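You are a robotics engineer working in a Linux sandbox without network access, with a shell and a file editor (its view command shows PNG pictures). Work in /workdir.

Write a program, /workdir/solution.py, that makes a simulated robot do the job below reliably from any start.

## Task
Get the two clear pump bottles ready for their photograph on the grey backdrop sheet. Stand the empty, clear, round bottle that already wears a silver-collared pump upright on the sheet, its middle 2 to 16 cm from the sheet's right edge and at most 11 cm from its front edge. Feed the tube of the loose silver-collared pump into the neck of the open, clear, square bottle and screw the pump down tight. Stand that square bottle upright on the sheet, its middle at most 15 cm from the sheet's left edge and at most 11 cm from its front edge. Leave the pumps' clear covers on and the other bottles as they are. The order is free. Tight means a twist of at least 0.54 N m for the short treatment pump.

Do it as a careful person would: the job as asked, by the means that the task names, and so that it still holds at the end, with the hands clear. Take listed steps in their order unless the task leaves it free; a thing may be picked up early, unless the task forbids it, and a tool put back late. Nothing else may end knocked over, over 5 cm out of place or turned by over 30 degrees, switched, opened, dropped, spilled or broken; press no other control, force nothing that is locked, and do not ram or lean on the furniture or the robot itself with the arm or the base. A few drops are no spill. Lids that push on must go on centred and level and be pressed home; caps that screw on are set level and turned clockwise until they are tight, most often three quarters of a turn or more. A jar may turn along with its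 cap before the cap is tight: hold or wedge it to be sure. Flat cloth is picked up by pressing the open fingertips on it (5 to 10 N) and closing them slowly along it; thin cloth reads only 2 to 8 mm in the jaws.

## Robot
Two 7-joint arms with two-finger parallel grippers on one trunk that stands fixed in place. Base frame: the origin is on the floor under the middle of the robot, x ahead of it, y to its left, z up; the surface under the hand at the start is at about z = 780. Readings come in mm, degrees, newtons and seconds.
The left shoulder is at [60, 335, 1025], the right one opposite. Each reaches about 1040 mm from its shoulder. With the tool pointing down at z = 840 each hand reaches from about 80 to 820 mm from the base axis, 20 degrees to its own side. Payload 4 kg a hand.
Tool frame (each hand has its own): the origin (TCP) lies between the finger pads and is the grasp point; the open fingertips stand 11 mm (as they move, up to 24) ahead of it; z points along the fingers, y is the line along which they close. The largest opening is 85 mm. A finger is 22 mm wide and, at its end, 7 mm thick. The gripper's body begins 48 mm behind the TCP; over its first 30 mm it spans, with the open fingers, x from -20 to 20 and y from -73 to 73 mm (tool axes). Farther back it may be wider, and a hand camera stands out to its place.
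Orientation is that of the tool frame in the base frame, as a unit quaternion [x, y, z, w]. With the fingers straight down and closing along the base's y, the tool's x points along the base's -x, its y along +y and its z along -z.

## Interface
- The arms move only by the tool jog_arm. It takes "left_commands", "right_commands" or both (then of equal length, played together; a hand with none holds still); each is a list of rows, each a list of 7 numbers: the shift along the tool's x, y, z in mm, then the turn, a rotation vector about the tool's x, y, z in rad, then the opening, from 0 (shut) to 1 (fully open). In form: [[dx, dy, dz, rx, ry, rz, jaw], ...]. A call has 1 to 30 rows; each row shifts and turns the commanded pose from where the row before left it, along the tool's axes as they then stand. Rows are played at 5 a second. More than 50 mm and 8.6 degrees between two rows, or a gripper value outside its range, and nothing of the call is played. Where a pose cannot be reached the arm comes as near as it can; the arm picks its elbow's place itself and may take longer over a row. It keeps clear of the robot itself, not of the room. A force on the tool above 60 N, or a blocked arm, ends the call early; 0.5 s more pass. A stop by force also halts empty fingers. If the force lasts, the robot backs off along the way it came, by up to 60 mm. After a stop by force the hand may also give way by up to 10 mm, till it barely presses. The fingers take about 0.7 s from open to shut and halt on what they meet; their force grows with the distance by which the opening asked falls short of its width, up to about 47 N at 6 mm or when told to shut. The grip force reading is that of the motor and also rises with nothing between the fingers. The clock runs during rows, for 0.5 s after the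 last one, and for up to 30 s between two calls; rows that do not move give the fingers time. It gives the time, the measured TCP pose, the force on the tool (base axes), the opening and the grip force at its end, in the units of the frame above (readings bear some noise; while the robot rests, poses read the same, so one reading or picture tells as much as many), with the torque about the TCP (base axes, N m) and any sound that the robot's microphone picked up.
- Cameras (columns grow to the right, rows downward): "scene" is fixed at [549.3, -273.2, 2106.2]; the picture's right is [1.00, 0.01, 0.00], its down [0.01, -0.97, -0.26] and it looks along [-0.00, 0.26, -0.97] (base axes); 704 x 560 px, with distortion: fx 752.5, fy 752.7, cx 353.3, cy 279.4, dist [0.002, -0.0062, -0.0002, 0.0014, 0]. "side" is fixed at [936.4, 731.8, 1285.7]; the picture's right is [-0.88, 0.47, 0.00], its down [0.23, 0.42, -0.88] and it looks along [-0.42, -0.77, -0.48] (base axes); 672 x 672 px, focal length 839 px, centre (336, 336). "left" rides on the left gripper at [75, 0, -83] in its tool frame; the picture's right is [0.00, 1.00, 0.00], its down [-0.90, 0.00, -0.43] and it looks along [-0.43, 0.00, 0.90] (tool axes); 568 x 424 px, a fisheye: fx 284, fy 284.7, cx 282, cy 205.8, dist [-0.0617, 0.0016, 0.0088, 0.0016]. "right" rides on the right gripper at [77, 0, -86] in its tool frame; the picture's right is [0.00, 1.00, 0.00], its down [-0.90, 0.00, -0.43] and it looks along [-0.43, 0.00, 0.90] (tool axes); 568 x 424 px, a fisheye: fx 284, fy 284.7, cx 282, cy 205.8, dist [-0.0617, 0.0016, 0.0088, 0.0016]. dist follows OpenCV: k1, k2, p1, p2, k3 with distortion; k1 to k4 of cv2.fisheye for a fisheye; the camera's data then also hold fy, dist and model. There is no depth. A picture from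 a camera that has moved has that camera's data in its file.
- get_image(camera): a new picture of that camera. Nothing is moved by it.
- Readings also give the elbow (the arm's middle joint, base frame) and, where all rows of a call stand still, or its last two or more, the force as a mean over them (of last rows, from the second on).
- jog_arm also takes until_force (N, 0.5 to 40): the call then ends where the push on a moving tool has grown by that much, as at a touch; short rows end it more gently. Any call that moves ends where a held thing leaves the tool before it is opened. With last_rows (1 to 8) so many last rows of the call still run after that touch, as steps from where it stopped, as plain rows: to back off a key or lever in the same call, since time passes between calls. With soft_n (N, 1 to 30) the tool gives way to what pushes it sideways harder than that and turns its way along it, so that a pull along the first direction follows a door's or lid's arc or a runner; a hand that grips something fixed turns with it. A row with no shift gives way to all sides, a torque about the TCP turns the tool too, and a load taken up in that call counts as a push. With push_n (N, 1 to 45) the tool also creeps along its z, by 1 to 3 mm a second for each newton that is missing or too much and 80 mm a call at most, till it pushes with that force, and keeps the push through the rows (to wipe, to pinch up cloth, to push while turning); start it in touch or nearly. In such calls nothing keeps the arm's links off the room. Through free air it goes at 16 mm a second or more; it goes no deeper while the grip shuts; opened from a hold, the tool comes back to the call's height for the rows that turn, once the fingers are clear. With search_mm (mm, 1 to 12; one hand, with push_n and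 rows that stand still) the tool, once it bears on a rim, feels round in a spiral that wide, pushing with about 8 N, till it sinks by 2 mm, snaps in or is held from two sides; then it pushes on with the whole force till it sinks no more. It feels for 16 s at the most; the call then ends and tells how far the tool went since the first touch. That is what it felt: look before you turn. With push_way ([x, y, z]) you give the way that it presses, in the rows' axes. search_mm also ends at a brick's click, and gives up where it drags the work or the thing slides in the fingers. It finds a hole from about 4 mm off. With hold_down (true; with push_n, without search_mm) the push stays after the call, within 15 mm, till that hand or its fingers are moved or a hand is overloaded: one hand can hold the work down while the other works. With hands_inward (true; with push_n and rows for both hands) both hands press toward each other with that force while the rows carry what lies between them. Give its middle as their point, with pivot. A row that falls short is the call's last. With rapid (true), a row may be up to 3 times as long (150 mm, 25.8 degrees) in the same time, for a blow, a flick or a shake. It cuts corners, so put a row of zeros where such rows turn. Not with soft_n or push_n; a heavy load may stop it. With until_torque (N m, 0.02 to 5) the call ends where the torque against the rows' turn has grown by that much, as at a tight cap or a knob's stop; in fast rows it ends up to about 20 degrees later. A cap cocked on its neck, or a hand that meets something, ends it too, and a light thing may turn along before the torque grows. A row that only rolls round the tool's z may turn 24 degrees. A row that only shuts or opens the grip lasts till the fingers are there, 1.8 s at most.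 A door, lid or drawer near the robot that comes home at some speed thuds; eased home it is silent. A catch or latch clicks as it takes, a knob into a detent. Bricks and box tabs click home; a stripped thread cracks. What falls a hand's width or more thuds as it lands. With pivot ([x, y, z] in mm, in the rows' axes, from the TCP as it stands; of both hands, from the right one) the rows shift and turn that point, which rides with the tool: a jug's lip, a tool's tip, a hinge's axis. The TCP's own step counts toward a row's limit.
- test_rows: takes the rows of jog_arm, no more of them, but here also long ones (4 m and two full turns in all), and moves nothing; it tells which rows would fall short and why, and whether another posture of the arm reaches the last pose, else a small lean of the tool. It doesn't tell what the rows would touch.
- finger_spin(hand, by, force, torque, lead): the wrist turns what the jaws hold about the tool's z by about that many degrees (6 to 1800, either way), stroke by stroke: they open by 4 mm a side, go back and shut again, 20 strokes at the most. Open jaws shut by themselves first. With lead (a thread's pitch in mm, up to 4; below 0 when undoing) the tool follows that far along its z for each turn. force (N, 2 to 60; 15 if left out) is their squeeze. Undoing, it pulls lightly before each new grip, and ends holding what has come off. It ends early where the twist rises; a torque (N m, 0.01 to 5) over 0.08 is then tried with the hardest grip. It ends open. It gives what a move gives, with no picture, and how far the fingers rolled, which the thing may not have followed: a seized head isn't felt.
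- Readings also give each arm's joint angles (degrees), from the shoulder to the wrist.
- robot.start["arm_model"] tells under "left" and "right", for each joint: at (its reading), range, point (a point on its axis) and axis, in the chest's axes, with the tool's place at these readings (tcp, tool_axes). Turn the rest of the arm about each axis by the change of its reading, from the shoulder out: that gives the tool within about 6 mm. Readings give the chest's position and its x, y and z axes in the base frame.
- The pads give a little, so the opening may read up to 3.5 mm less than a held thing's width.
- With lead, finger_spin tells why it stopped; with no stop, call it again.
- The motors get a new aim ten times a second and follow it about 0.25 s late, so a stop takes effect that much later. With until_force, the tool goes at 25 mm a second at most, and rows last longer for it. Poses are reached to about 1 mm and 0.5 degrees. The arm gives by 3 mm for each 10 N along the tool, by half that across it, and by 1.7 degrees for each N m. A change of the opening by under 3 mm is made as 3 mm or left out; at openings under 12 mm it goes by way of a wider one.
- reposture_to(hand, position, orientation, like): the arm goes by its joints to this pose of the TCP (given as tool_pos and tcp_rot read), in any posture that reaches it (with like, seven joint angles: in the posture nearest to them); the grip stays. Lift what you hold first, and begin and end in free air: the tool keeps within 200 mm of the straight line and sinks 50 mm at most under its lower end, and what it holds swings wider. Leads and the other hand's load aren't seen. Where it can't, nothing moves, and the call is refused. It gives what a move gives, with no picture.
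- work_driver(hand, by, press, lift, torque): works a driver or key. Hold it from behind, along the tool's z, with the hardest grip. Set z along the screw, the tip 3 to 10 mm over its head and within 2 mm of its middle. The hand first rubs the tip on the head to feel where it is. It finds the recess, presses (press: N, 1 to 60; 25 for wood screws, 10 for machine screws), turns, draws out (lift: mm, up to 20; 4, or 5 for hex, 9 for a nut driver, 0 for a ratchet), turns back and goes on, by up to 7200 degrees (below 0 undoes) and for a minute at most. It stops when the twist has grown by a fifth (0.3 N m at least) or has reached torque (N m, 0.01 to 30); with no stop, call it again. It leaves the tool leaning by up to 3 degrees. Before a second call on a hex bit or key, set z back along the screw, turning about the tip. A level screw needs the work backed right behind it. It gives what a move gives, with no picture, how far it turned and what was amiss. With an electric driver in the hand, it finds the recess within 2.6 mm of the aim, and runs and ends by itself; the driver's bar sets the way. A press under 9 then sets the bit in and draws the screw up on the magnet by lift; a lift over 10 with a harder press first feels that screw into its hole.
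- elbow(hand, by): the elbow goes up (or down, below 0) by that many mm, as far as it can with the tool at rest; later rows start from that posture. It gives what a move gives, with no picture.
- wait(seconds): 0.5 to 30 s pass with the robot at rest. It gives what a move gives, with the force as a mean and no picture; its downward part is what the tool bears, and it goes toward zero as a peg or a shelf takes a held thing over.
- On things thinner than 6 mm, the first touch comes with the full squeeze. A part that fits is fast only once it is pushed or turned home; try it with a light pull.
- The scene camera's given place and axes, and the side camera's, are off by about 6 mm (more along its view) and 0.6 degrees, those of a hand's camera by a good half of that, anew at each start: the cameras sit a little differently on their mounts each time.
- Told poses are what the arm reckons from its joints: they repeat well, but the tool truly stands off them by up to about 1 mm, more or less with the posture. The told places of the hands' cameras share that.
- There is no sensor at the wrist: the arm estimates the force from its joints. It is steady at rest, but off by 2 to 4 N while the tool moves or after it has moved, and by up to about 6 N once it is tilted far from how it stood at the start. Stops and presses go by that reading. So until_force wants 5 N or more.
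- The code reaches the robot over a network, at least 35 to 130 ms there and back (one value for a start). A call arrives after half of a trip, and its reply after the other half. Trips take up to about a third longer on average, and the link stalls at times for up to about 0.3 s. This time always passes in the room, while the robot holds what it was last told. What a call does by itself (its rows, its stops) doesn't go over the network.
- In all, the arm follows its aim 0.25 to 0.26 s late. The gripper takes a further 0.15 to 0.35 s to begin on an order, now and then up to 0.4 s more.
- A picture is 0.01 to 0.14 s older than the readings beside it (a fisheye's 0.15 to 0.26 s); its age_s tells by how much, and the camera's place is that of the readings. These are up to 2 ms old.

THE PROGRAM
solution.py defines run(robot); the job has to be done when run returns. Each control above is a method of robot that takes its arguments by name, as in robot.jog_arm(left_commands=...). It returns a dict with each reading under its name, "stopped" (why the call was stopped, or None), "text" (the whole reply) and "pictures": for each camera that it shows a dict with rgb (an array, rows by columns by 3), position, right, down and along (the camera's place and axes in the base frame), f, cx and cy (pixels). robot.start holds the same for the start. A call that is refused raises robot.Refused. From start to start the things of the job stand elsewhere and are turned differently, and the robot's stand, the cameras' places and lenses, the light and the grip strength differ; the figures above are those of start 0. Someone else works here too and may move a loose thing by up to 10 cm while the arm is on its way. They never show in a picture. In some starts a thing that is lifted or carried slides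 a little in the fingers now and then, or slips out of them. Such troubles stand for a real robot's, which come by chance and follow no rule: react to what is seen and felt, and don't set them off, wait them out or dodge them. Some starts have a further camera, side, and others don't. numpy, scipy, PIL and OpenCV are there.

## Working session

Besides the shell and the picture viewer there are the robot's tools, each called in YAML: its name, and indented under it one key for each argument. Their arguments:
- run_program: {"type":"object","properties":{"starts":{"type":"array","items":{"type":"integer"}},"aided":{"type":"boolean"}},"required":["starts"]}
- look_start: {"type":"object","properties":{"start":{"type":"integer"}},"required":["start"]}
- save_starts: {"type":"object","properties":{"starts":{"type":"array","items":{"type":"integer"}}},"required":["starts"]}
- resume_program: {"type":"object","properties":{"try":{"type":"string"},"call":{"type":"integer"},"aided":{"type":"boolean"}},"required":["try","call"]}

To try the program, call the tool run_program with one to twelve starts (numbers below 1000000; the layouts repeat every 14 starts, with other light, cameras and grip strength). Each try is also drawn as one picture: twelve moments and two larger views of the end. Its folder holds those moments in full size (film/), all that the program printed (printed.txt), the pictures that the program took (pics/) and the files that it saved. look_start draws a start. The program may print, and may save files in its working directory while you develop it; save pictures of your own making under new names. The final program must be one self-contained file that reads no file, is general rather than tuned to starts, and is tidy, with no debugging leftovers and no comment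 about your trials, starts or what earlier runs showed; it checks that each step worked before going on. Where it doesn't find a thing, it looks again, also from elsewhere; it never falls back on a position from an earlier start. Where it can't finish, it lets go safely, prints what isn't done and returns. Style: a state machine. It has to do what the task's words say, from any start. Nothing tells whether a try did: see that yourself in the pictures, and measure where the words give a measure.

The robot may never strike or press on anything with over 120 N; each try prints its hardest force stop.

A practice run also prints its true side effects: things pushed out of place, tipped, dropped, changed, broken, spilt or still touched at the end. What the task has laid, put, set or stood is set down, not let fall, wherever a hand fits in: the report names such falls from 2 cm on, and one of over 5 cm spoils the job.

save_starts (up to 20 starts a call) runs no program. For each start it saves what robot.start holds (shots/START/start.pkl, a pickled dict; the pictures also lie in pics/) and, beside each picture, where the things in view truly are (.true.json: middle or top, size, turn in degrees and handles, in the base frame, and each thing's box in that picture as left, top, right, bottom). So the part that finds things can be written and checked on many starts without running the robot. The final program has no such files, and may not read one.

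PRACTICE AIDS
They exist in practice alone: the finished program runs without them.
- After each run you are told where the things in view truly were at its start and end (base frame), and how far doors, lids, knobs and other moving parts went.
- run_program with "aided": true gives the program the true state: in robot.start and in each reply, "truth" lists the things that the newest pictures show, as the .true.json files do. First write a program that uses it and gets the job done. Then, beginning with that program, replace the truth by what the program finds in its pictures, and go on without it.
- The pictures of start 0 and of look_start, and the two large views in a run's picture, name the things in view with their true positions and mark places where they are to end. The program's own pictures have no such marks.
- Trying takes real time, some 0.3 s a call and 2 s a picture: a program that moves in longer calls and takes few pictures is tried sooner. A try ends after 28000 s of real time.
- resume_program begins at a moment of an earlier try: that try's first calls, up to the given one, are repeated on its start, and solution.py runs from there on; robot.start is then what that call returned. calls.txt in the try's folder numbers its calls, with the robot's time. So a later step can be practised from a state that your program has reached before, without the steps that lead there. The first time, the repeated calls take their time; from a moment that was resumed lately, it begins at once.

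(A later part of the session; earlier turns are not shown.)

View /tmp/m0.png

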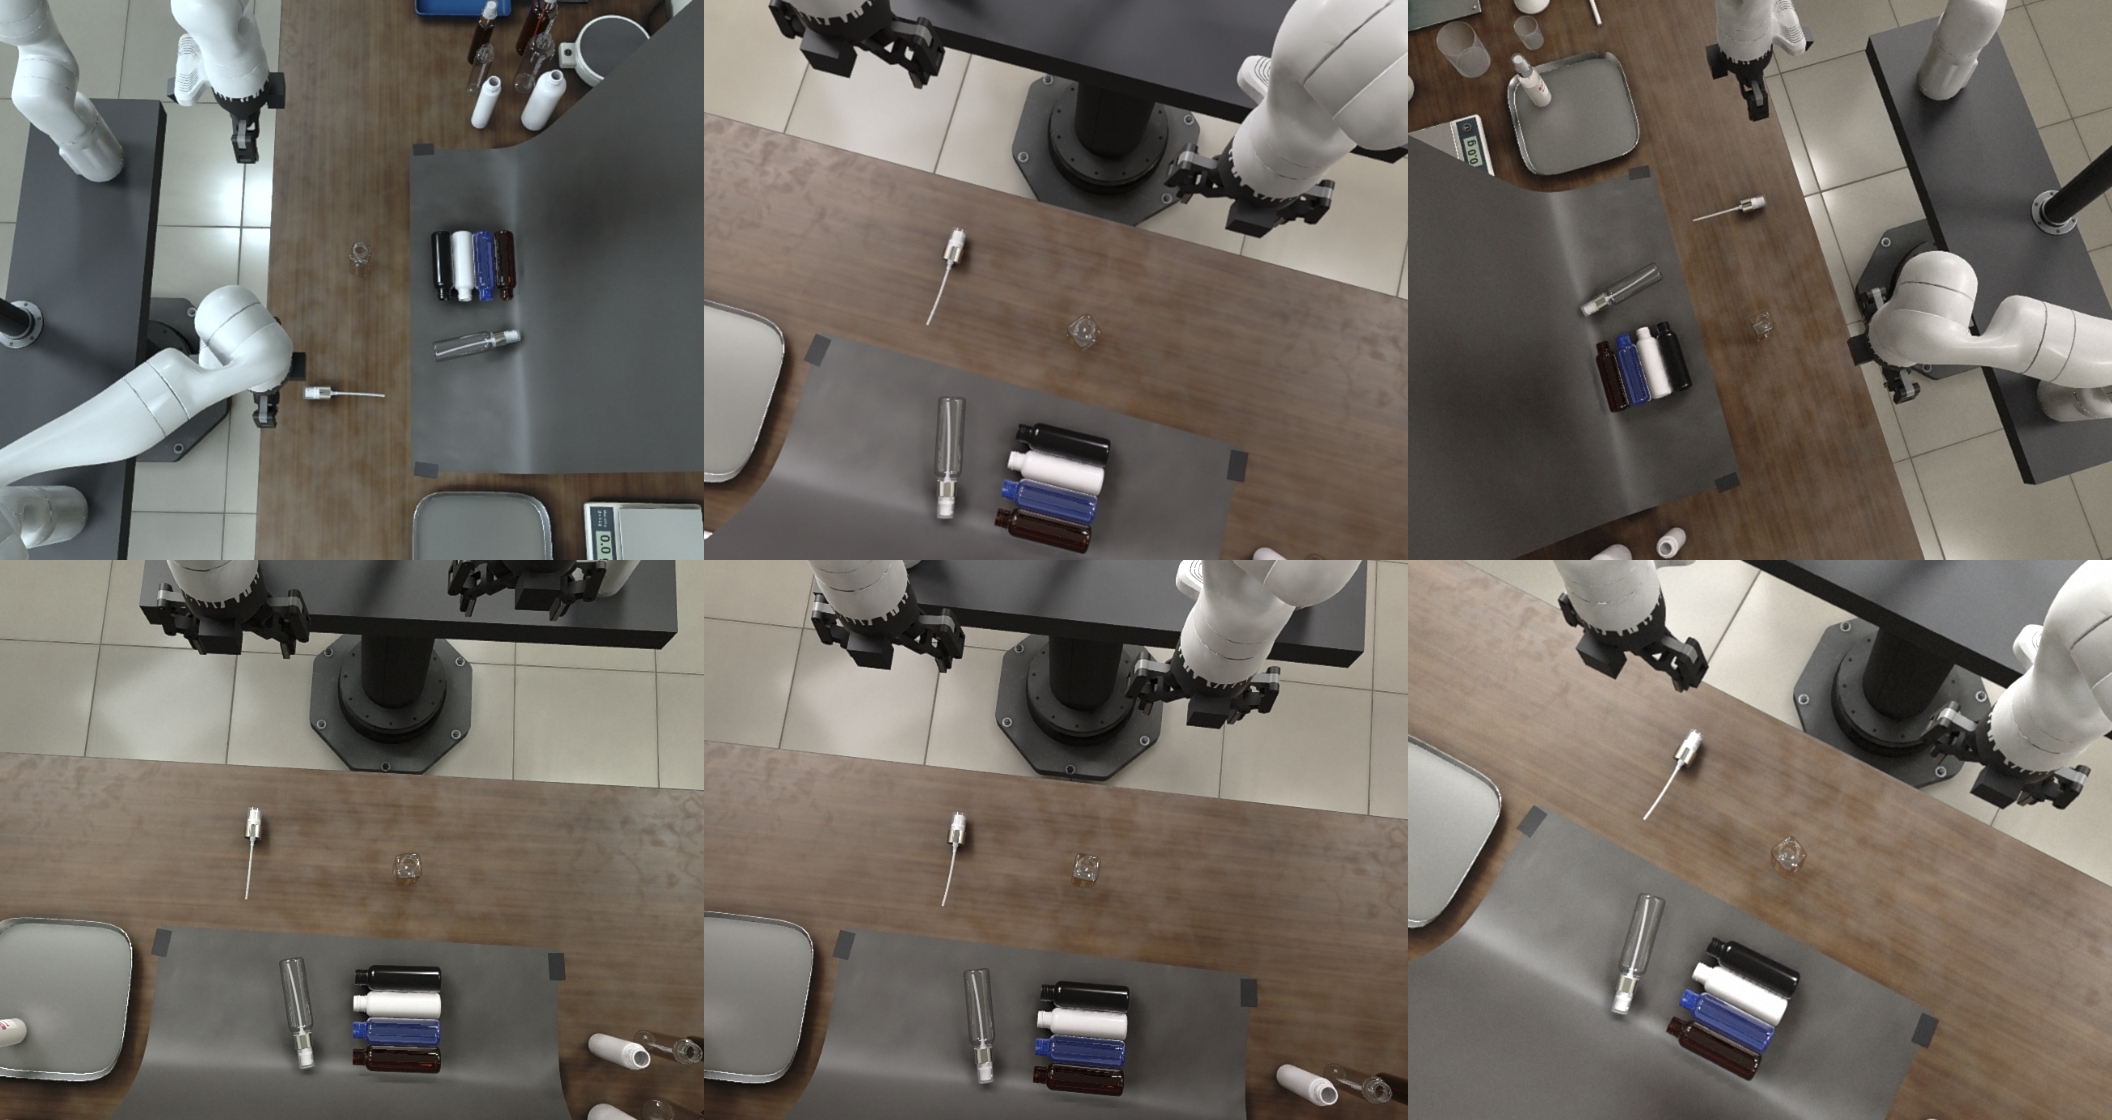

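View /tmp/m1.png

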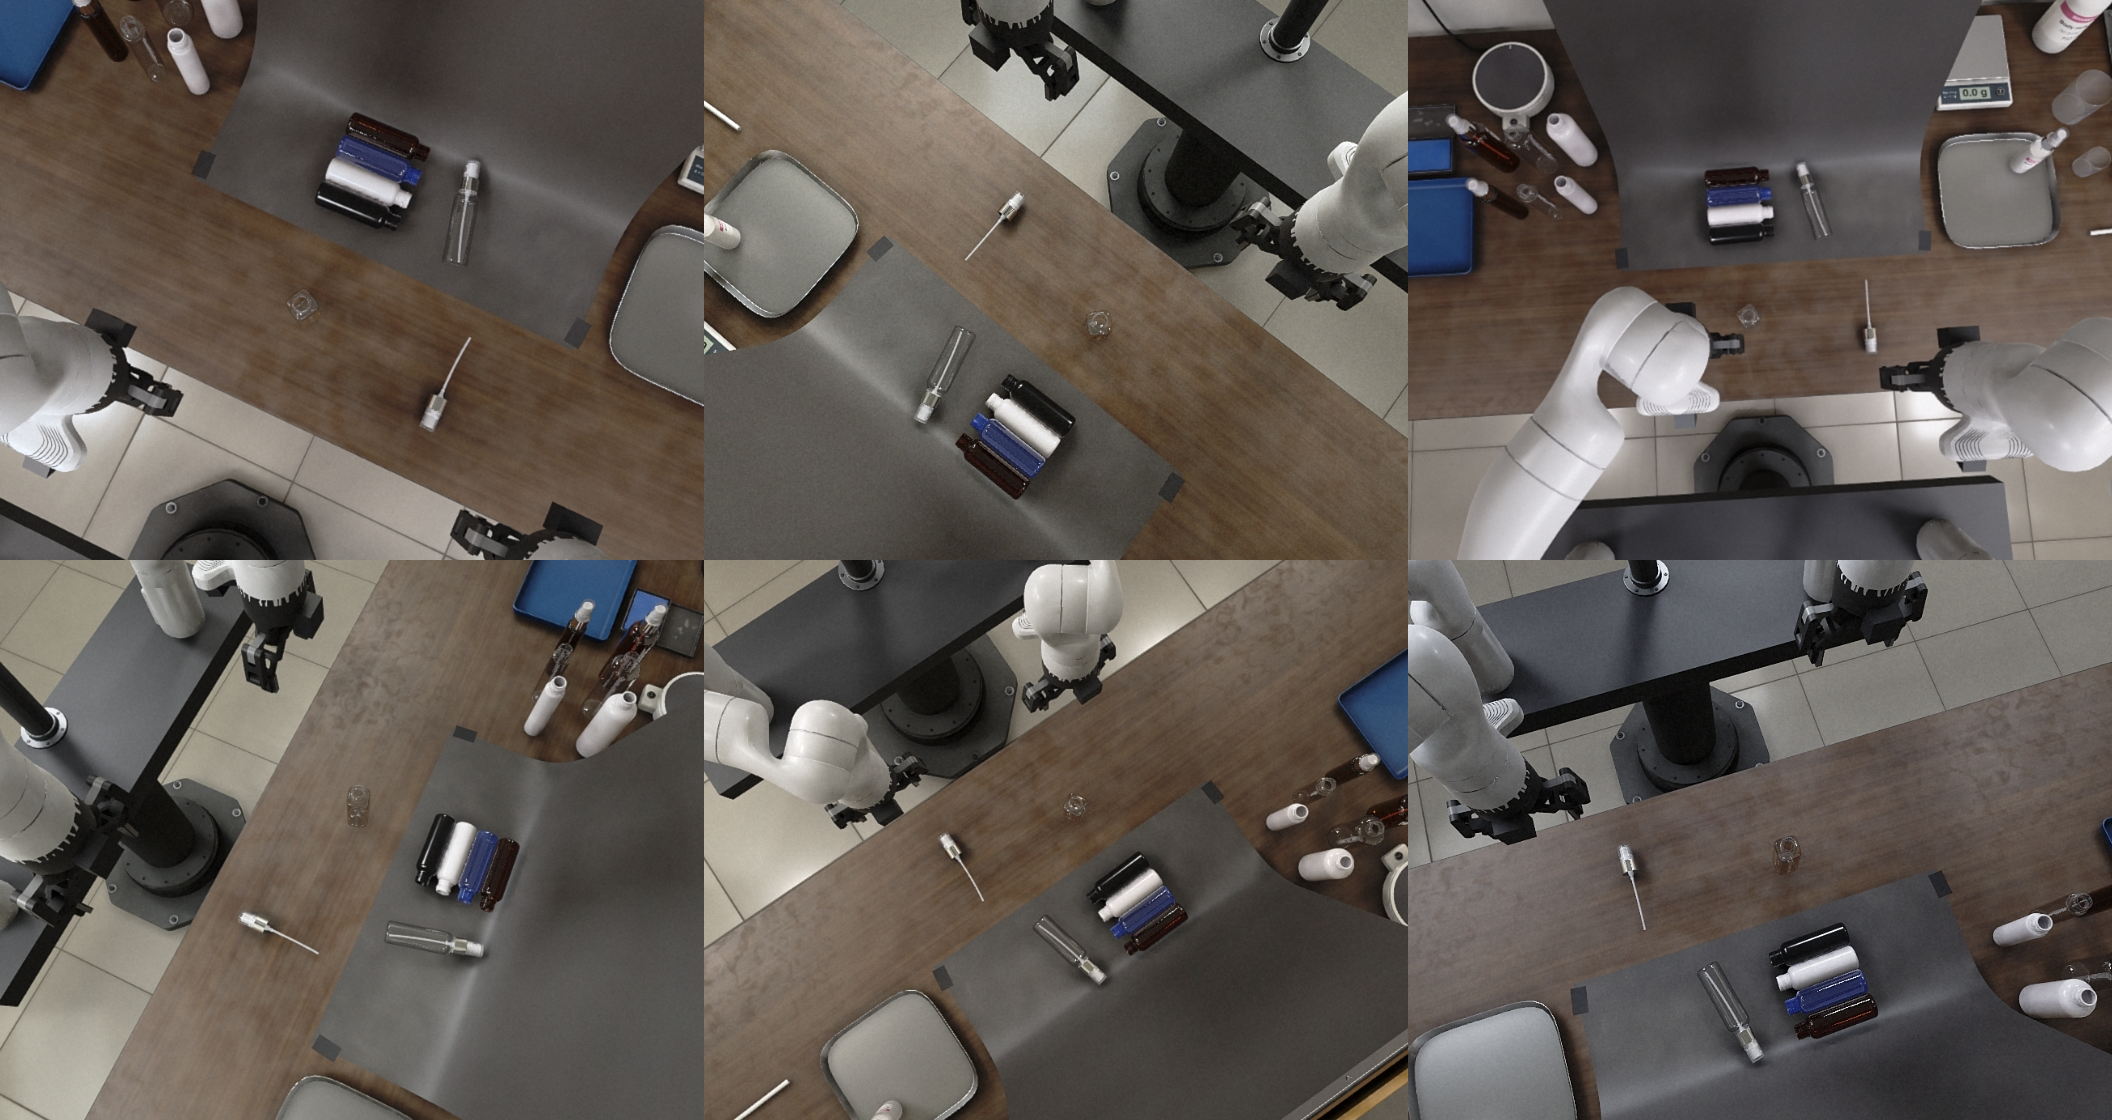

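```bash
cd /workdir; python3 -c "
from PIL import Image
import numpy as np
ims=[Image.open(f'shots/{s}/pics/000_side.png').convert('RGB') for s in range(1,7)]
W=672;H=672
M=Image.new('RGB',(W*3,H*2))
for i,im in enumerate(ims): M.paste(im,((i%3)*W,(i//3)*H))
M.save(f'/tmp/m0.png')
ims=[Image.open(f'shots/{s}/pics/000_{c}.png').convert('RGB') for s in range(1,7) for c in ('left','right')]
W=568;H=424
M=Image.new('RGB',(W*4,H*3))
for i,im in enumerate(ims): M.paste(im,((i%4)*W,(i//4)*H))
M.save(f'/tmp/m1.png')
"
python3 -c "
import json,pickle
for s in range(14):
    d=pickle.load(open(f'shots/{s}/start.pkl','rb'))
    for c in ['left','right','side']:
        p=d['pictures'][c]
        print(s,c,p['position'],p['f'],p.get('fy'),p['cx'],p['cy'],p.get('dist'),p.get('model'),p['rgb'].shape)
"; cat shots/0/pics/000_side.true.json; echo; cat shots/0/pics/000_left.true.json
```

```text
0 left [ 332.6  213.1 1216.4] 284.0 284.7 282.0 205.8 [-0.0617  0.0016  0.0088  0.0016] fisheye (424, 568, 3)
0 right [ 365.1 -127.3 1126.2] 284.0 284.7 282.0 205.8 [-0.0617  0.0016  0.0088  0.0016] fisheye (424, 568, 3)
0 side [ 936.4  731.8 1285.7] 839.4 None 336.0 336.0 None None (672, 672, 3)
1 left [ 356.9  152.7 1169.4] 284.0 284.7 282.0 205.8 [-0.0617  0.0016  0.0088  0.0016] fisheye (424, 568, 3)
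1 right [ 327.4 -220.7 1214.3] 284.0 284.7 282.0 205.8 [-0.0617  0.0016  0.0088  0.0016] fisheye (424, 568, 3)
1 side [ 960.2  712.1 1171.3] 849.4 None 336.0 336.0 None None (672, 672, 3)
2 left [ 345.4  184.1 1214.5] 284.0 284.7 282.0 205.8 [-0.0617  0.0016  0.0088  0.0016] fisheye (424, 568, 3)
2 right [ 400.7 -260.4 1161.1] 284.0 284.7 282.0 205.8 [-0.0617  0.0016  0.0088  0.0016] fisheye (424, 568, 3)
2 side [ 506.5  826.1 1119.4] 848.8 None 336.0 336.0 None None (672, 672, 3)
3 left [ 286.6   95.6 1222.5] 284.0 284.7 282.0 205.8 [-0.0617  0.0016  0.0088  0.0016] fisheye (424, 568, 3)
3 right [ 342.2 -191.  1213.5] 284.0 284.7 282.0 205.8 [-0.0617  0.0016  0.0088  0.0016] fisheye (424, 568, 3)
3 side [1045.  -702.8 1271.8] 716.1 None 336.0 336.0 None None (672, 672, 3)
4 left [ 364.6  128.3 1181.3] 284.0 284.7 282.0 205.8 [-0.0617  0.0016  0.0088  0.0016] fisheye (424, 568, 3)
4 right [ 340.3 -191.2 1179.5] 284.0 284.7 282.0 205.8 [-0.0617  0.0016  0.0088  0.0016] fisheye (424, 568, 3)
4 side [ 707.3  808.6 1184.8] 851.7 None 336.0 336.0 None None (672, 672, 3)
5 left [ 365.9  130.1 1145.4] 284.0 284.7 282.0 205.8 [-0.0617  0.0016  0.0088  0.0016] fisheye (424, 568, 3)
5 right [ 415.9 -229.7 1136.6] 284.0 284.7 282.0 205.8 [-0.0617  0.0016  0.0088  0.0016] fisheye (424, 568, 3)
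5 side [ 686.4 -864.  1112.3] 858.1 None 336.0 336.0 None None (672, 672, 3)
6 left [ 364.2  132.8 1137. ] 284.0 284.7 282.0 205.8 [-0.0617  0.0016  0.0088  0.0016] fisheye (424, 568, 3)
6 right [ 380.  -293.4 1184.5] 284.0 284.7 282.0 205.8 [-0.0617  0.0016  0.0088  0.0016] fisheye (424, 568, 3)
6 side [ 630.   781.7 1095.4] 852.6 None 336.0 336.0 None None (672, 672, 3)
7 left [ 345.4  182.3 1183.5] 284.0 284.7 282.0 205.8 [-0.0617  0.0016  0.0088  0.0016] fisheye (424, 568, 3)
7 right [ 342.6 -190.2 1191.2] 284.0 284.7 282.0 205.8 [-0.0617  0.0016  0.0088  0.0016] fisheye (424, 568, 3)
7 side [ 917.1  713.2 1234.5] 838.4 None 336.0 336.0 None None (672, 672, 3)
8 left [ 375.9   83.3 1123.5] 284.0 284.7 282.0 205.8 [-0.0617  0.0016  0.0088  0.0016] fisheye (424, 568, 3)
8 right [ 325.5 -224.7 1204.9] 284.0 284.7 282.0 205.8 [-0.0617  0.0016  0.0088  0.0016] fisheye (424, 568, 3)
8 side [ 993.5  557.9 1293. ] 805.6 None 336.0 336.0 None None (672, 672, 3)
9 left [ 364.4  129.1 1166.7] 284.0 284.7 282.0 205.8 [-0.0617  0.0016  0.0088  0.0016] fisheye (424, 568, 3)
9 right [ 328.3 -218.6 1220.5] 284.0 284.7 282.0 205.8 [-0.0617  0.0016  0.0088  0.0016] fisheye (424, 568, 3)
9 side [ 997.  -643.9 1287.5] 735.8 None 336.0 336.0 None None (672, 672, 3)
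10 left [ 360.8  140.2 1143.7] 284.0 284.7 282.0 205.8 [-0.0617  0.0016  0.0088  0.0016] fisheye (424, 568, 3)
10 right [ 349.3 -173.3 1150.2] 284.0 284.7 282.0 205.8 [-0.0617  0.0016  0.0088  0.0016] fisheye (424, 568, 3)
10 side [ 864.1 -707.3 1301.8] 739.1 None 336.0 336.0 None None (672, 672, 3)
11 left [ 340.8  194.5 1193. ] 284.0 284.7 282.0 205.8 [-0.0617  0.0016  0.0088  0.0016] fisheye (424, 568, 3)
11 right [ 414.3 -233.  1122.1] 284.0 284.7 282.0 205.8 [-0.0617  0.0016  0.0088  0.0016] fisheye (424, 568, 3)
11 side [ 794.2 -767.9 1207.7] 784.7 None 336.0 336.0 None None (672, 672, 3)
12 left [ 358.2  149.  1212.6] 284.0 284.7 282.0 205.8 [-0.0617  0.0016  0.0088  0.0016] fisheye (424, 568, 3)
12 right [ 389.5 -278.1 1174.1] 284.0 284.7 282.0 205.8 [-0.0617  0.0016  0.0088  0.0016] fisheye (424, 568, 3)
12 side [ 774.4 -798.3 1241.2] 769.2 None 336.0 336.0 None None (672, 672, 3)
13 left [ 363.2  133.2 1176.2] 284.0 284.7 282.0 205.8 [-0.0617  0.0016  0.0088  0.0016] fisheye (424, 568, 3)
13 right [ 354.8 -161.2 1167.8] 284.0 284.7 282.0 205.8 [-0.0617  0.0016  0.0088  0.0016] fisheye (424, 568, 3)
13 side [ 217.4  734.8 1205.9] 778.5 None 336.0 336.0 None None (672, 672, 3)
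{"time_s": 0.0, "things": [{"name": "round bottle", "centre": [758.0, -34.0, 799.0], "size": [38.0, 38.0, 125.0], "yaw": 103.0, "tilt": 90, "foot_top_z": [777.0, 821.0], "box": [104, 356, 204, 419]}, {"name": "backdrop's right end", "top": [718.0, -165.0, 780.0], "size": [140.0, 104.0], "yaw": -90.0}, {"name": "square bottle", "centre": [567.0, 110.0, 838.0], "size": [36.0, 36.0, 116.0], "yaw": 72.0, "tilt": 0, "foot_top_z": [780.0, 896.0], "box": [350, 321, 390, 433]}, {"name": "backdrop's left end", "top": [718.0, 268.0, 780.0], "size": [136.0, 104.0], "yaw": -90.0}, {"name": "overcap", "centre": [487.0, -121.0, 794.0], "size": [22.0, 22.0, 27.0], "yaw": -89.0, "tilt": 90, "foot_top_z": [782.0, 805.0], "box": [325, 298, 346, 318]}, {"name": "clear square bottle pump head", "centre": [485.0, -121.0, 794.0], "handles": [[477.0, -121.0, 794.0]], "moves": "slides", "axis": [1.0, 0.0, 0.0], "now": -0.0, "shut_open": [0.0, 5.0], "box": [331, 301, 342, 315]}, {"name": "short treatment pump", "centre": [553.0, -121.0, 794.0], "size": [27.0, 27.0, 123.0], "yaw": -89.0, "tilt": 90, "foot_top_z": [779.0, 808.0], "box": [240, 301, 333, 334]}, {"name": "round bottle", "centre": [717.0, 111.0, 799.0], "size": [38.0, 38.0, 125.0], "yaw": 2.0, "tilt": 90, "foot_top_z": [777.0, 821.0], "box": [199, 410, 279, 502]}]}
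{"time_s": 0.0, "things": [{"name": "round bottle", "centre": [758.0, -34.0, 799.0], "size": [38.0, 38.0, 125.0], "yaw": 103.0, "tilt": 90, "foot_top_z": [777.0, 821.0]}, {"name": "backdrop's right end", "top": [718.0, -165.0, 780.0], "size": [140.0, 104.0], "yaw": -90.0}, {"name": "square bottle", "centre": [567.0, 110.0, 838.0], "size": [36.0, 36.0, 116.0], "yaw": 72.0, "tilt": 0, "foot_top_z": [780.0, 896.0], "box": [205, 210, 238, 263]}, {"name": "backdrop's left end", "top": [718.0, 268.0, 780.0], "size": [136.0, 104.0], "yaw": -90.0}, {"name": "overcap", "centre": [487.0, -121.0, 794.0], "size": [22.0, 22.0, 27.0], "yaw": -89.0, "tilt": 90, "foot_top_z": [782.0, 805.0], "box": [103, 175, 117, 193]}, {"name": "clear square bottle pump head", "centre": [485.0, -121.0, 794.0], "handles": [[477.0, -121.0, 794.0]], "moves": "slides", "axis": [1.0, 0.0, 0.0], "now": -0.0, "shut_open": [0.0, 5.0], "box": [105, 178, 114, 187]}, {"name": "short treatment pump", "centre": [553.0, -121.0, 794.0], "size": [27.0, 27.0, 123.0], "yaw": -89.0, "tilt": 90, "foot_top_z": [779.0, 808.0], "box": [106, 184, 124, 233]}, {"name": "round bottle", "centre": [717.0, 111.0, 799.0], "size": [38.0, 38.0, 125.0], "yaw": 2.0, "tilt": 90, "foot_top_z": [777.0, 821.0], "box": [203, 276, 265, 298]}]}
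```

View /tmp/m0.png

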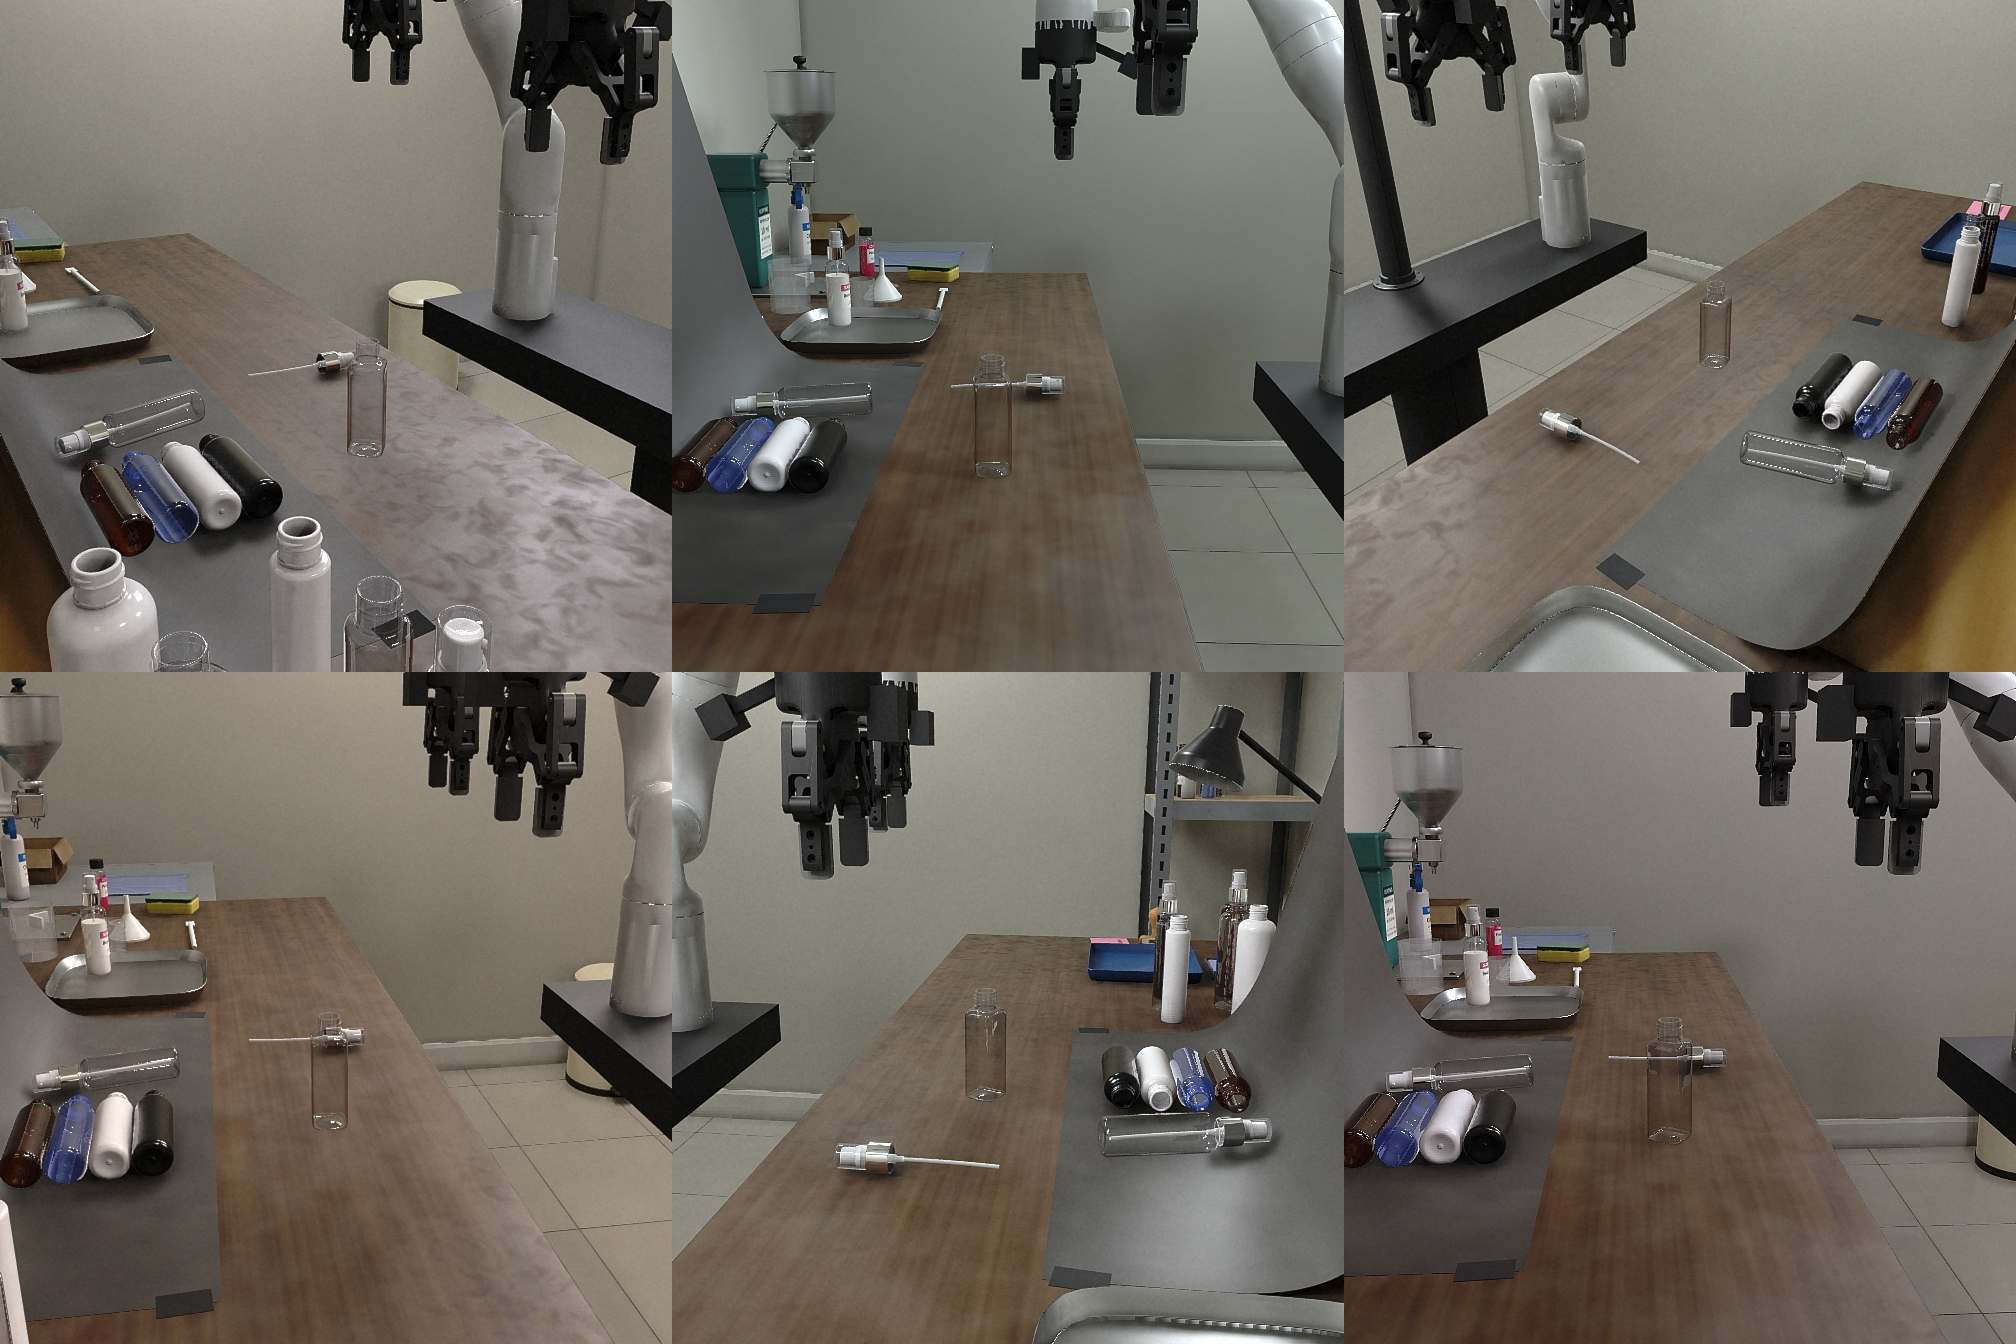

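View /tmp/m1.png

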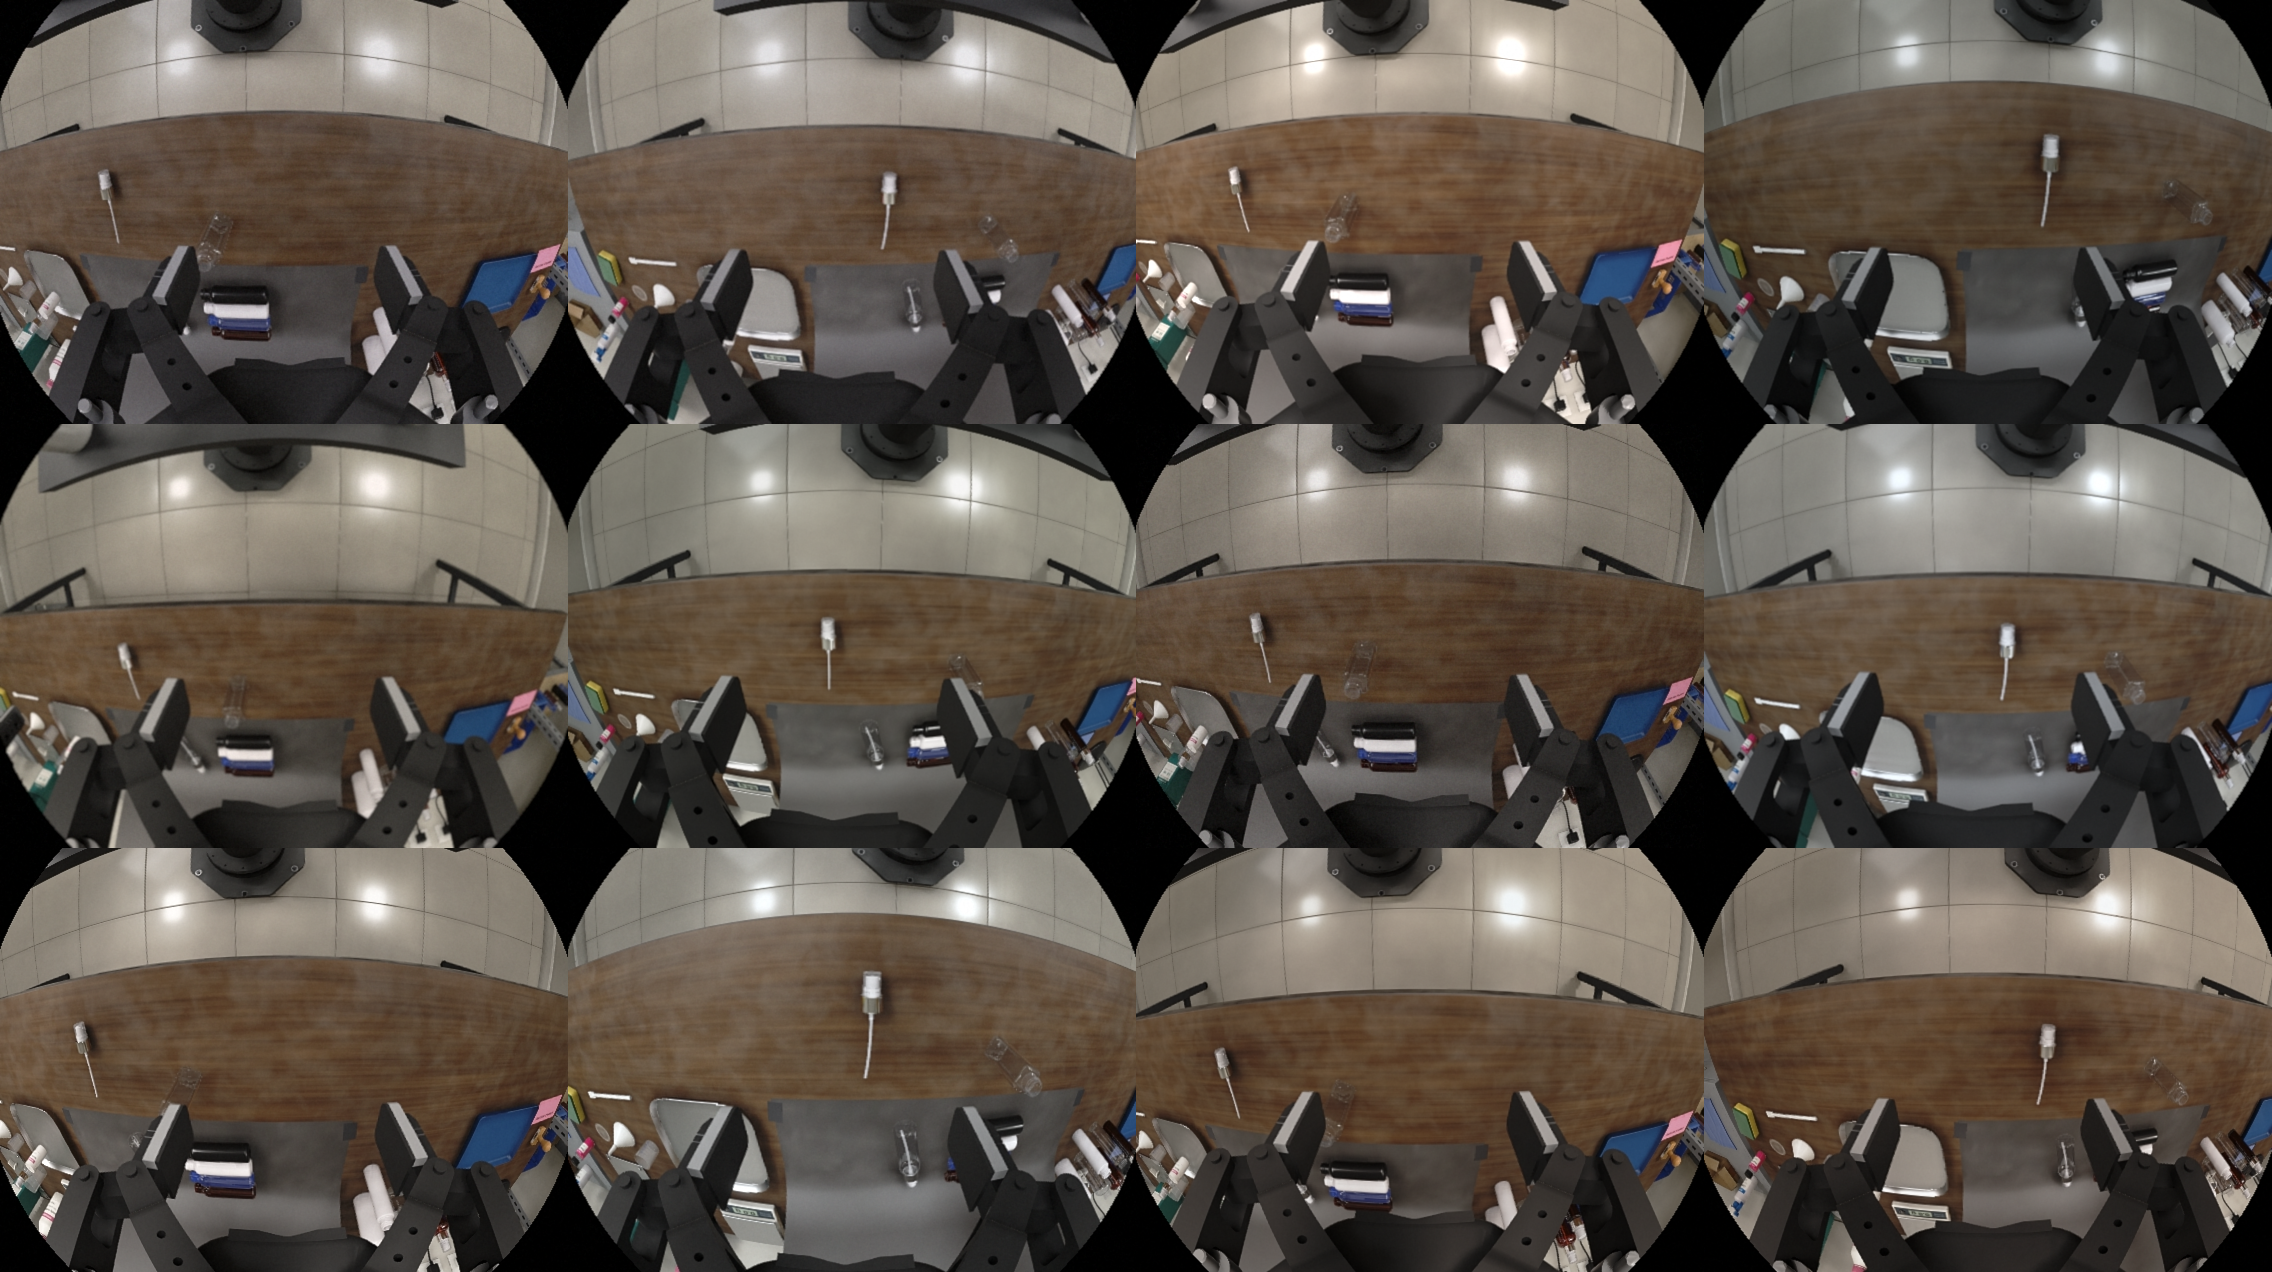

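save_starts:
  starts: [14,15,16,17,18,19,20,21,22,23,24,25,26,27,1000,1001,1002,50001,50002,900000]

```text
shots/14: start.pkl, pics/000_scene.true.json, pics/000_right.true.json, pics/000_left.true.json, pics/000_side.true.json
shots/15: start.pkl, pics/000_scene.true.json, pics/000_right.true.json, pics/000_left.true.json, pics/000_side.true.json
shots/16: start.pkl, pics/000_scene.true.json, pics/000_right.true.json, pics/000_left.true.json, pics/000_side.true.json
shots/17: start.pkl, pics/000_scene.true.json, pics/000_right.true.json, pics/000_left.true.json, pics/000_side.true.json
shots/18: start.pkl, pics/000_scene.true.json, pics/000_right.true.json, pics/000_left.true.json, pics/000_side.true.json
shots/19: start.pkl, pics/000_scene.true.json, pics/000_right.true.json, pics/000_left.true.json, pics/000_side.true.json
shots/20: start.pkl, pics/000_scene.true.json, pics/000_right.true.json, pics/000_left.true.json, pics/000_side.true.json
shots/21: start.pkl, pics/000_scene.true.json, pics/000_right.true.json, pics/000_left.true.json, pics/000_side.true.json
shots/22: start.pkl, pics/000_scene.true.json, pics/000_right.true.json, pics/000_left.true.json, pics/000_side.true.json
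shots/23: start.pkl, pics/000_scene.true.json, pics/000_right.true.json, pics/000_left.true.json, pics/000_side.true.json
shots/24: start.pkl, pics/000_scene.true.json, pics/000_right.true.json, pics/000_left.true.json, pics/000_side.true.json
shots/25: start.pkl, pics/000_scene.true.json, pics/000_right.true.json, pics/000_left.true.json, pics/000_side.true.json
shots/26: start.pkl, pics/000_scene.true.json, pics/000_right.true.json, pics/000_left.true.json, pics/000_side.true.json
shots/27: start.pkl, pics/000_scene.true.json, pics/000_right.true.json, pics/000_left.true.json, pics/000_side.true.json
shots/1000: start.pkl, pics/000_scene.true.json, pics/000_right.true.json, pics/000_left.true.json, pics/000_side.true.json
shots/1001: start.pkl, pics/000_scene.true.json, pics/000_right.true.json, pics/000_left.true.json, pics/000_side.true.json
shots/1002: start.pkl, pics/000_scene.true.json, pics/000_right.true.json, pics/000_left.true.json, pics/000_side.true.json
shots/50001: start.pkl, pics/000_scene.true.json, pics/000_right.true.json, pics/000_left.true.json, pics/000_side.true.json
shots/50002: start.pkl, pics/000_scene.true.json, pics/000_right.true.json, pics/000_left.true.json, pics/000_side.true.json
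shots/900000: start.pkl, pics/000_scene.true.json, pics/000_right.true.json, pics/000_left.true.json, pics/000_side.true.json
```

```bash
cd /workdir; python3 -c "
import json,pickle,os
for s in sorted(map(int,os.listdir('shots'))):
    d=pickle.load(open(f'shots/{s}/start.pkl','rb'))
    t=json.load(open(f'shots/{s}/pics/000_scene.true.json'))
    g=lambda n:[ (th.get('centre',th.get('top')),th.get('yaw')) for th in t['things'] if th['name']==n][:1]
    print(s,s%14,len(d['pictures']),g('square bottle'),g('short treatment pump'),g('round bottle'), d['pictures']['scene']['position'], d['pictures']['scene']['f'])
"
python3 -c "
from PIL import Image
im=Image.open('shots/5/pics/000_side.png').crop((140,290,620,530)).resize((1920,960),Image.LANCZOS); im.save('/tmp/m0.png')"
```

```text
0 0 4 [([567.0, 110.0, 838.0], 72.0)] [([553.0, -121.0, 794.0], -89.0)] [([758.0, -34.0, 799.0], 103.0)] [ 549.3 -273.2 2106.2] 752.5
1 1 4 [([573.0, 49.0, 838.0], 141.0)] [([553.0, -154.0, 793.0], -90.0)] [([758.0, -84.0, 799.0], 103.0)] [ 674.6   21.7 1793.5] 724.1
2 2 4 [([550.0, 62.0, 838.0], 9.0)] [([553.0, -171.0, 794.0], -89.0)] [([758.0, -84.0, 799.0], 103.0)] [ 613.5  256.3 2126.9] 752.5
3 3 4 [([611.0, 15.0, 838.0], 99.0)] [([603.0, -221.0, 794.0], -89.0)] [([808.0, -134.0, 799.0], 103.0)] [ 750.1  -40.1 1792.2] 664.0
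4 4 4 [([594.0, 42.0, 838.0], -5.0)] [([603.0, -154.0, 793.0], -90.0)] [([808.0, -84.0, 799.0], 103.0)] [ 734.3    8.8 1798. ] 682.8
5 5 4 [([575.0, -12.0, 838.0], -114.0)] [([553.0, -204.0, 793.0], -90.0)] [([758.0, -134.0, 799.0], 103.0)] [ 704.9   21.1 1785.9] 745.7
6 6 4 [([600.0, 16.0, 838.0], -29.0)] [([603.0, -204.0, 793.0], -90.0)] [([808.0, -134.0, 799.0], 103.0)] [ 509.5  -99.4 1797.8] 716.3
7 7 4 [([569.0, 60.0, 838.0], -134.0)] [([553.0, -171.0, 794.0], -89.0)] [([758.0, -84.0, 799.0], 103.0)] [ 691.3   83.5 1788.1] 637.3
8 8 4 [([503.0, 6.0, 838.0], 121.0)] [([503.0, -221.0, 794.0], -89.0)] [([708.0, -134.0, 799.0], 103.0)] [ 439.8   -9.1 1800.4] 519.9
9 9 4 [([575.0, 68.0, 838.0], -74.0)] [([553.0, -171.0, 794.0], -89.0)] [([758.0, -84.0, 799.0], 103.0)] [ 720.3 -270.7 1740.6] 580.8
10 10 4 [([571.0, 68.0, 838.0], 26.0)] [([553.0, -154.0, 793.0], -90.0)] [([758.0, -84.0, 799.0], 103.0)] [ 700.3  -58.4 2142. ] 752.5
11 11 4 [([577.0, 70.0, 838.0], -90.0)] [([553.0, -171.0, 794.0], -89.0)] [([758.0, -84.0, 799.0], 103.0)] [ 797.8  -52.3 1767.1] 627.2
12 12 4 [([514.0, 7.0, 838.0], 20.0)] [([503.0, -221.0, 794.0], -89.0)] [([708.0, -134.0, 799.0], 103.0)] [ 392.7   90.6 1780.2] 634.9
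13 13 4 [([540.0, 39.0, 838.0], 141.0)] [([553.0, -171.0, 794.0], -89.0)] [([758.0, -84.0, 799.0], 103.0)] [ 684.4   86.6 1794.4] 682.5
14 0 4 [([567.0, 110.0, 838.0], 72.0)] [([553.0, -104.0, 793.0], -90.0)] [([758.0, -34.0, 799.0], 103.0)] [ 615.2  128.1 1796.6] 595.8
15 1 4 [([573.0, 49.0, 838.0], 141.0)] [([553.0, -154.0, 793.0], -90.0)] [([758.0, -84.0, 799.0], 103.0)] [ 713.3    7.9 1788.1] 690.9
16 2 4 [([550.0, 62.0, 838.0], 9.0)] [([553.0, -171.0, 794.0], -89.0)] [([758.0, -84.0, 799.0], 103.0)] [ 497.1  -17.1 1803.1] 644.1
17 3 4 [([611.0, 15.0, 838.0], 99.0)] [([603.0, -204.0, 793.0], -90.0)] [([808.0, -134.0, 799.0], 103.0)] [ 560.2  -27.2 1800.5] 686.6
18 4 4 [([594.0, 42.0, 838.0], -5.0)] [([603.0, -171.0, 794.0], -89.0)] [([808.0, -84.0, 799.0], 103.0)] [ 462.4   45.5 1793.3] 644.2
19 5 4 [([575.0, -12.0, 838.0], -114.0)] [([553.0, -221.0, 794.0], -89.0)] [([758.0, -133.0, 799.0], 103.0)] [ 478.8   25.2 1790.2] 651.0
20 6 4 [([600.0, 16.0, 838.0], -29.0)] [([603.0, -221.0, 794.0], -89.0)] [([808.0, -134.0, 799.0], 103.0)] [ 528.7   85.7 1790.4] 627.4
21 7 4 [([569.0, 60.0, 838.0], -134.0)] [([553.0, -154.0, 793.0], -90.0)] [([758.0, -84.0, 799.0], 103.0)] [ 587.8   57.3 1798.8] 539.4
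22 8 4 [([503.0, 6.0, 838.0], 121.0)] [([503.0, -221.0, 794.0], -89.0)] [([708.0, -134.0, 799.0], 103.0)] [ 818.1 -170.7 1738.4] 565.9
23 9 4 [([575.0, 68.0, 838.0], -74.0)] [([553.0, -154.0, 793.0], -90.0)] [([758.0, -84.0, 799.0], 103.0)] [ 537.2  153.9 1784.4] 671.0
24 10 4 [([571.0, 68.0, 838.0], 26.0)] [([553.0, -171.0, 794.0], -89.0)] [([758.0, -84.0, 799.0], 103.0)] [ 506.4  -43.5 1796.6] 733.0
25 11 4 [([577.0, 70.0, 838.0], -90.0)] [([553.0, -171.0, 794.0], -89.0)] [([758.0, -84.0, 799.0], 103.0)] [ 695.6   36.6 1789.5] 641.4
26 12 4 [([514.0, 7.0, 838.0], 20.0)] [([503.0, -221.0, 794.0], -89.0)] [([708.0, -134.0, 799.0], 103.0)] [ 558.4   59.  1793.9] 556.6
27 13 4 [([540.0, 39.0, 838.0], 141.0)] [([553.0, -171.0, 794.0], -89.0)] [([758.0, -84.0, 799.0], 103.0)] [ 712.7 -241.1 1758.1] 588.9
1000 6 4 [([600.0, 16.0, 838.0], -29.0)] [([603.0, -221.0, 794.0], -89.0)] [([808.0, -134.0, 799.0], 103.0)] [5.5610e+02 1.8000e+00 1.8021e+03] 560.2
1001 7 4 [([569.0, 60.0, 838.0], -134.0)] [([553.0, -171.0, 794.0], -89.0)] [([758.0, -84.0, 799.0], 103.0)] [ 805.5  149.9 1753.6] 716.7
1002 8 4 [([503.0, 6.0, 838.0], 121.0)] [([503.0, -204.0, 793.0], -90.0)] [([708.0, -134.0, 799.0], 103.0)] [ 774.1   98.9 1749.6] 716.4
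50001 7 4 [([569.0, 60.0, 838.0], -134.0)] [([553.0, -171.0, 794.0], -89.0)] [([758.0, -84.0, 799.0], 103.0)] [ 592.2  199.5 1776.6] 678.0
50002 8 4 [([503.0, 6.0, 838.0], 122.0)] [([503.0, -221.0, 794.0], -89.0)] [([708.0, -133.0, 799.0], 103.0)] [ 832.8 -161.8 1733.9] 570.8
900000 10 4 [([571.0, 68.0, 838.0], 26.0)] [([553.0, -171.0, 794.0], -89.0)] [([758.0, -84.0, 799.0], 103.0)] [ 699.4   -2.9 1790.7] 651.4
```

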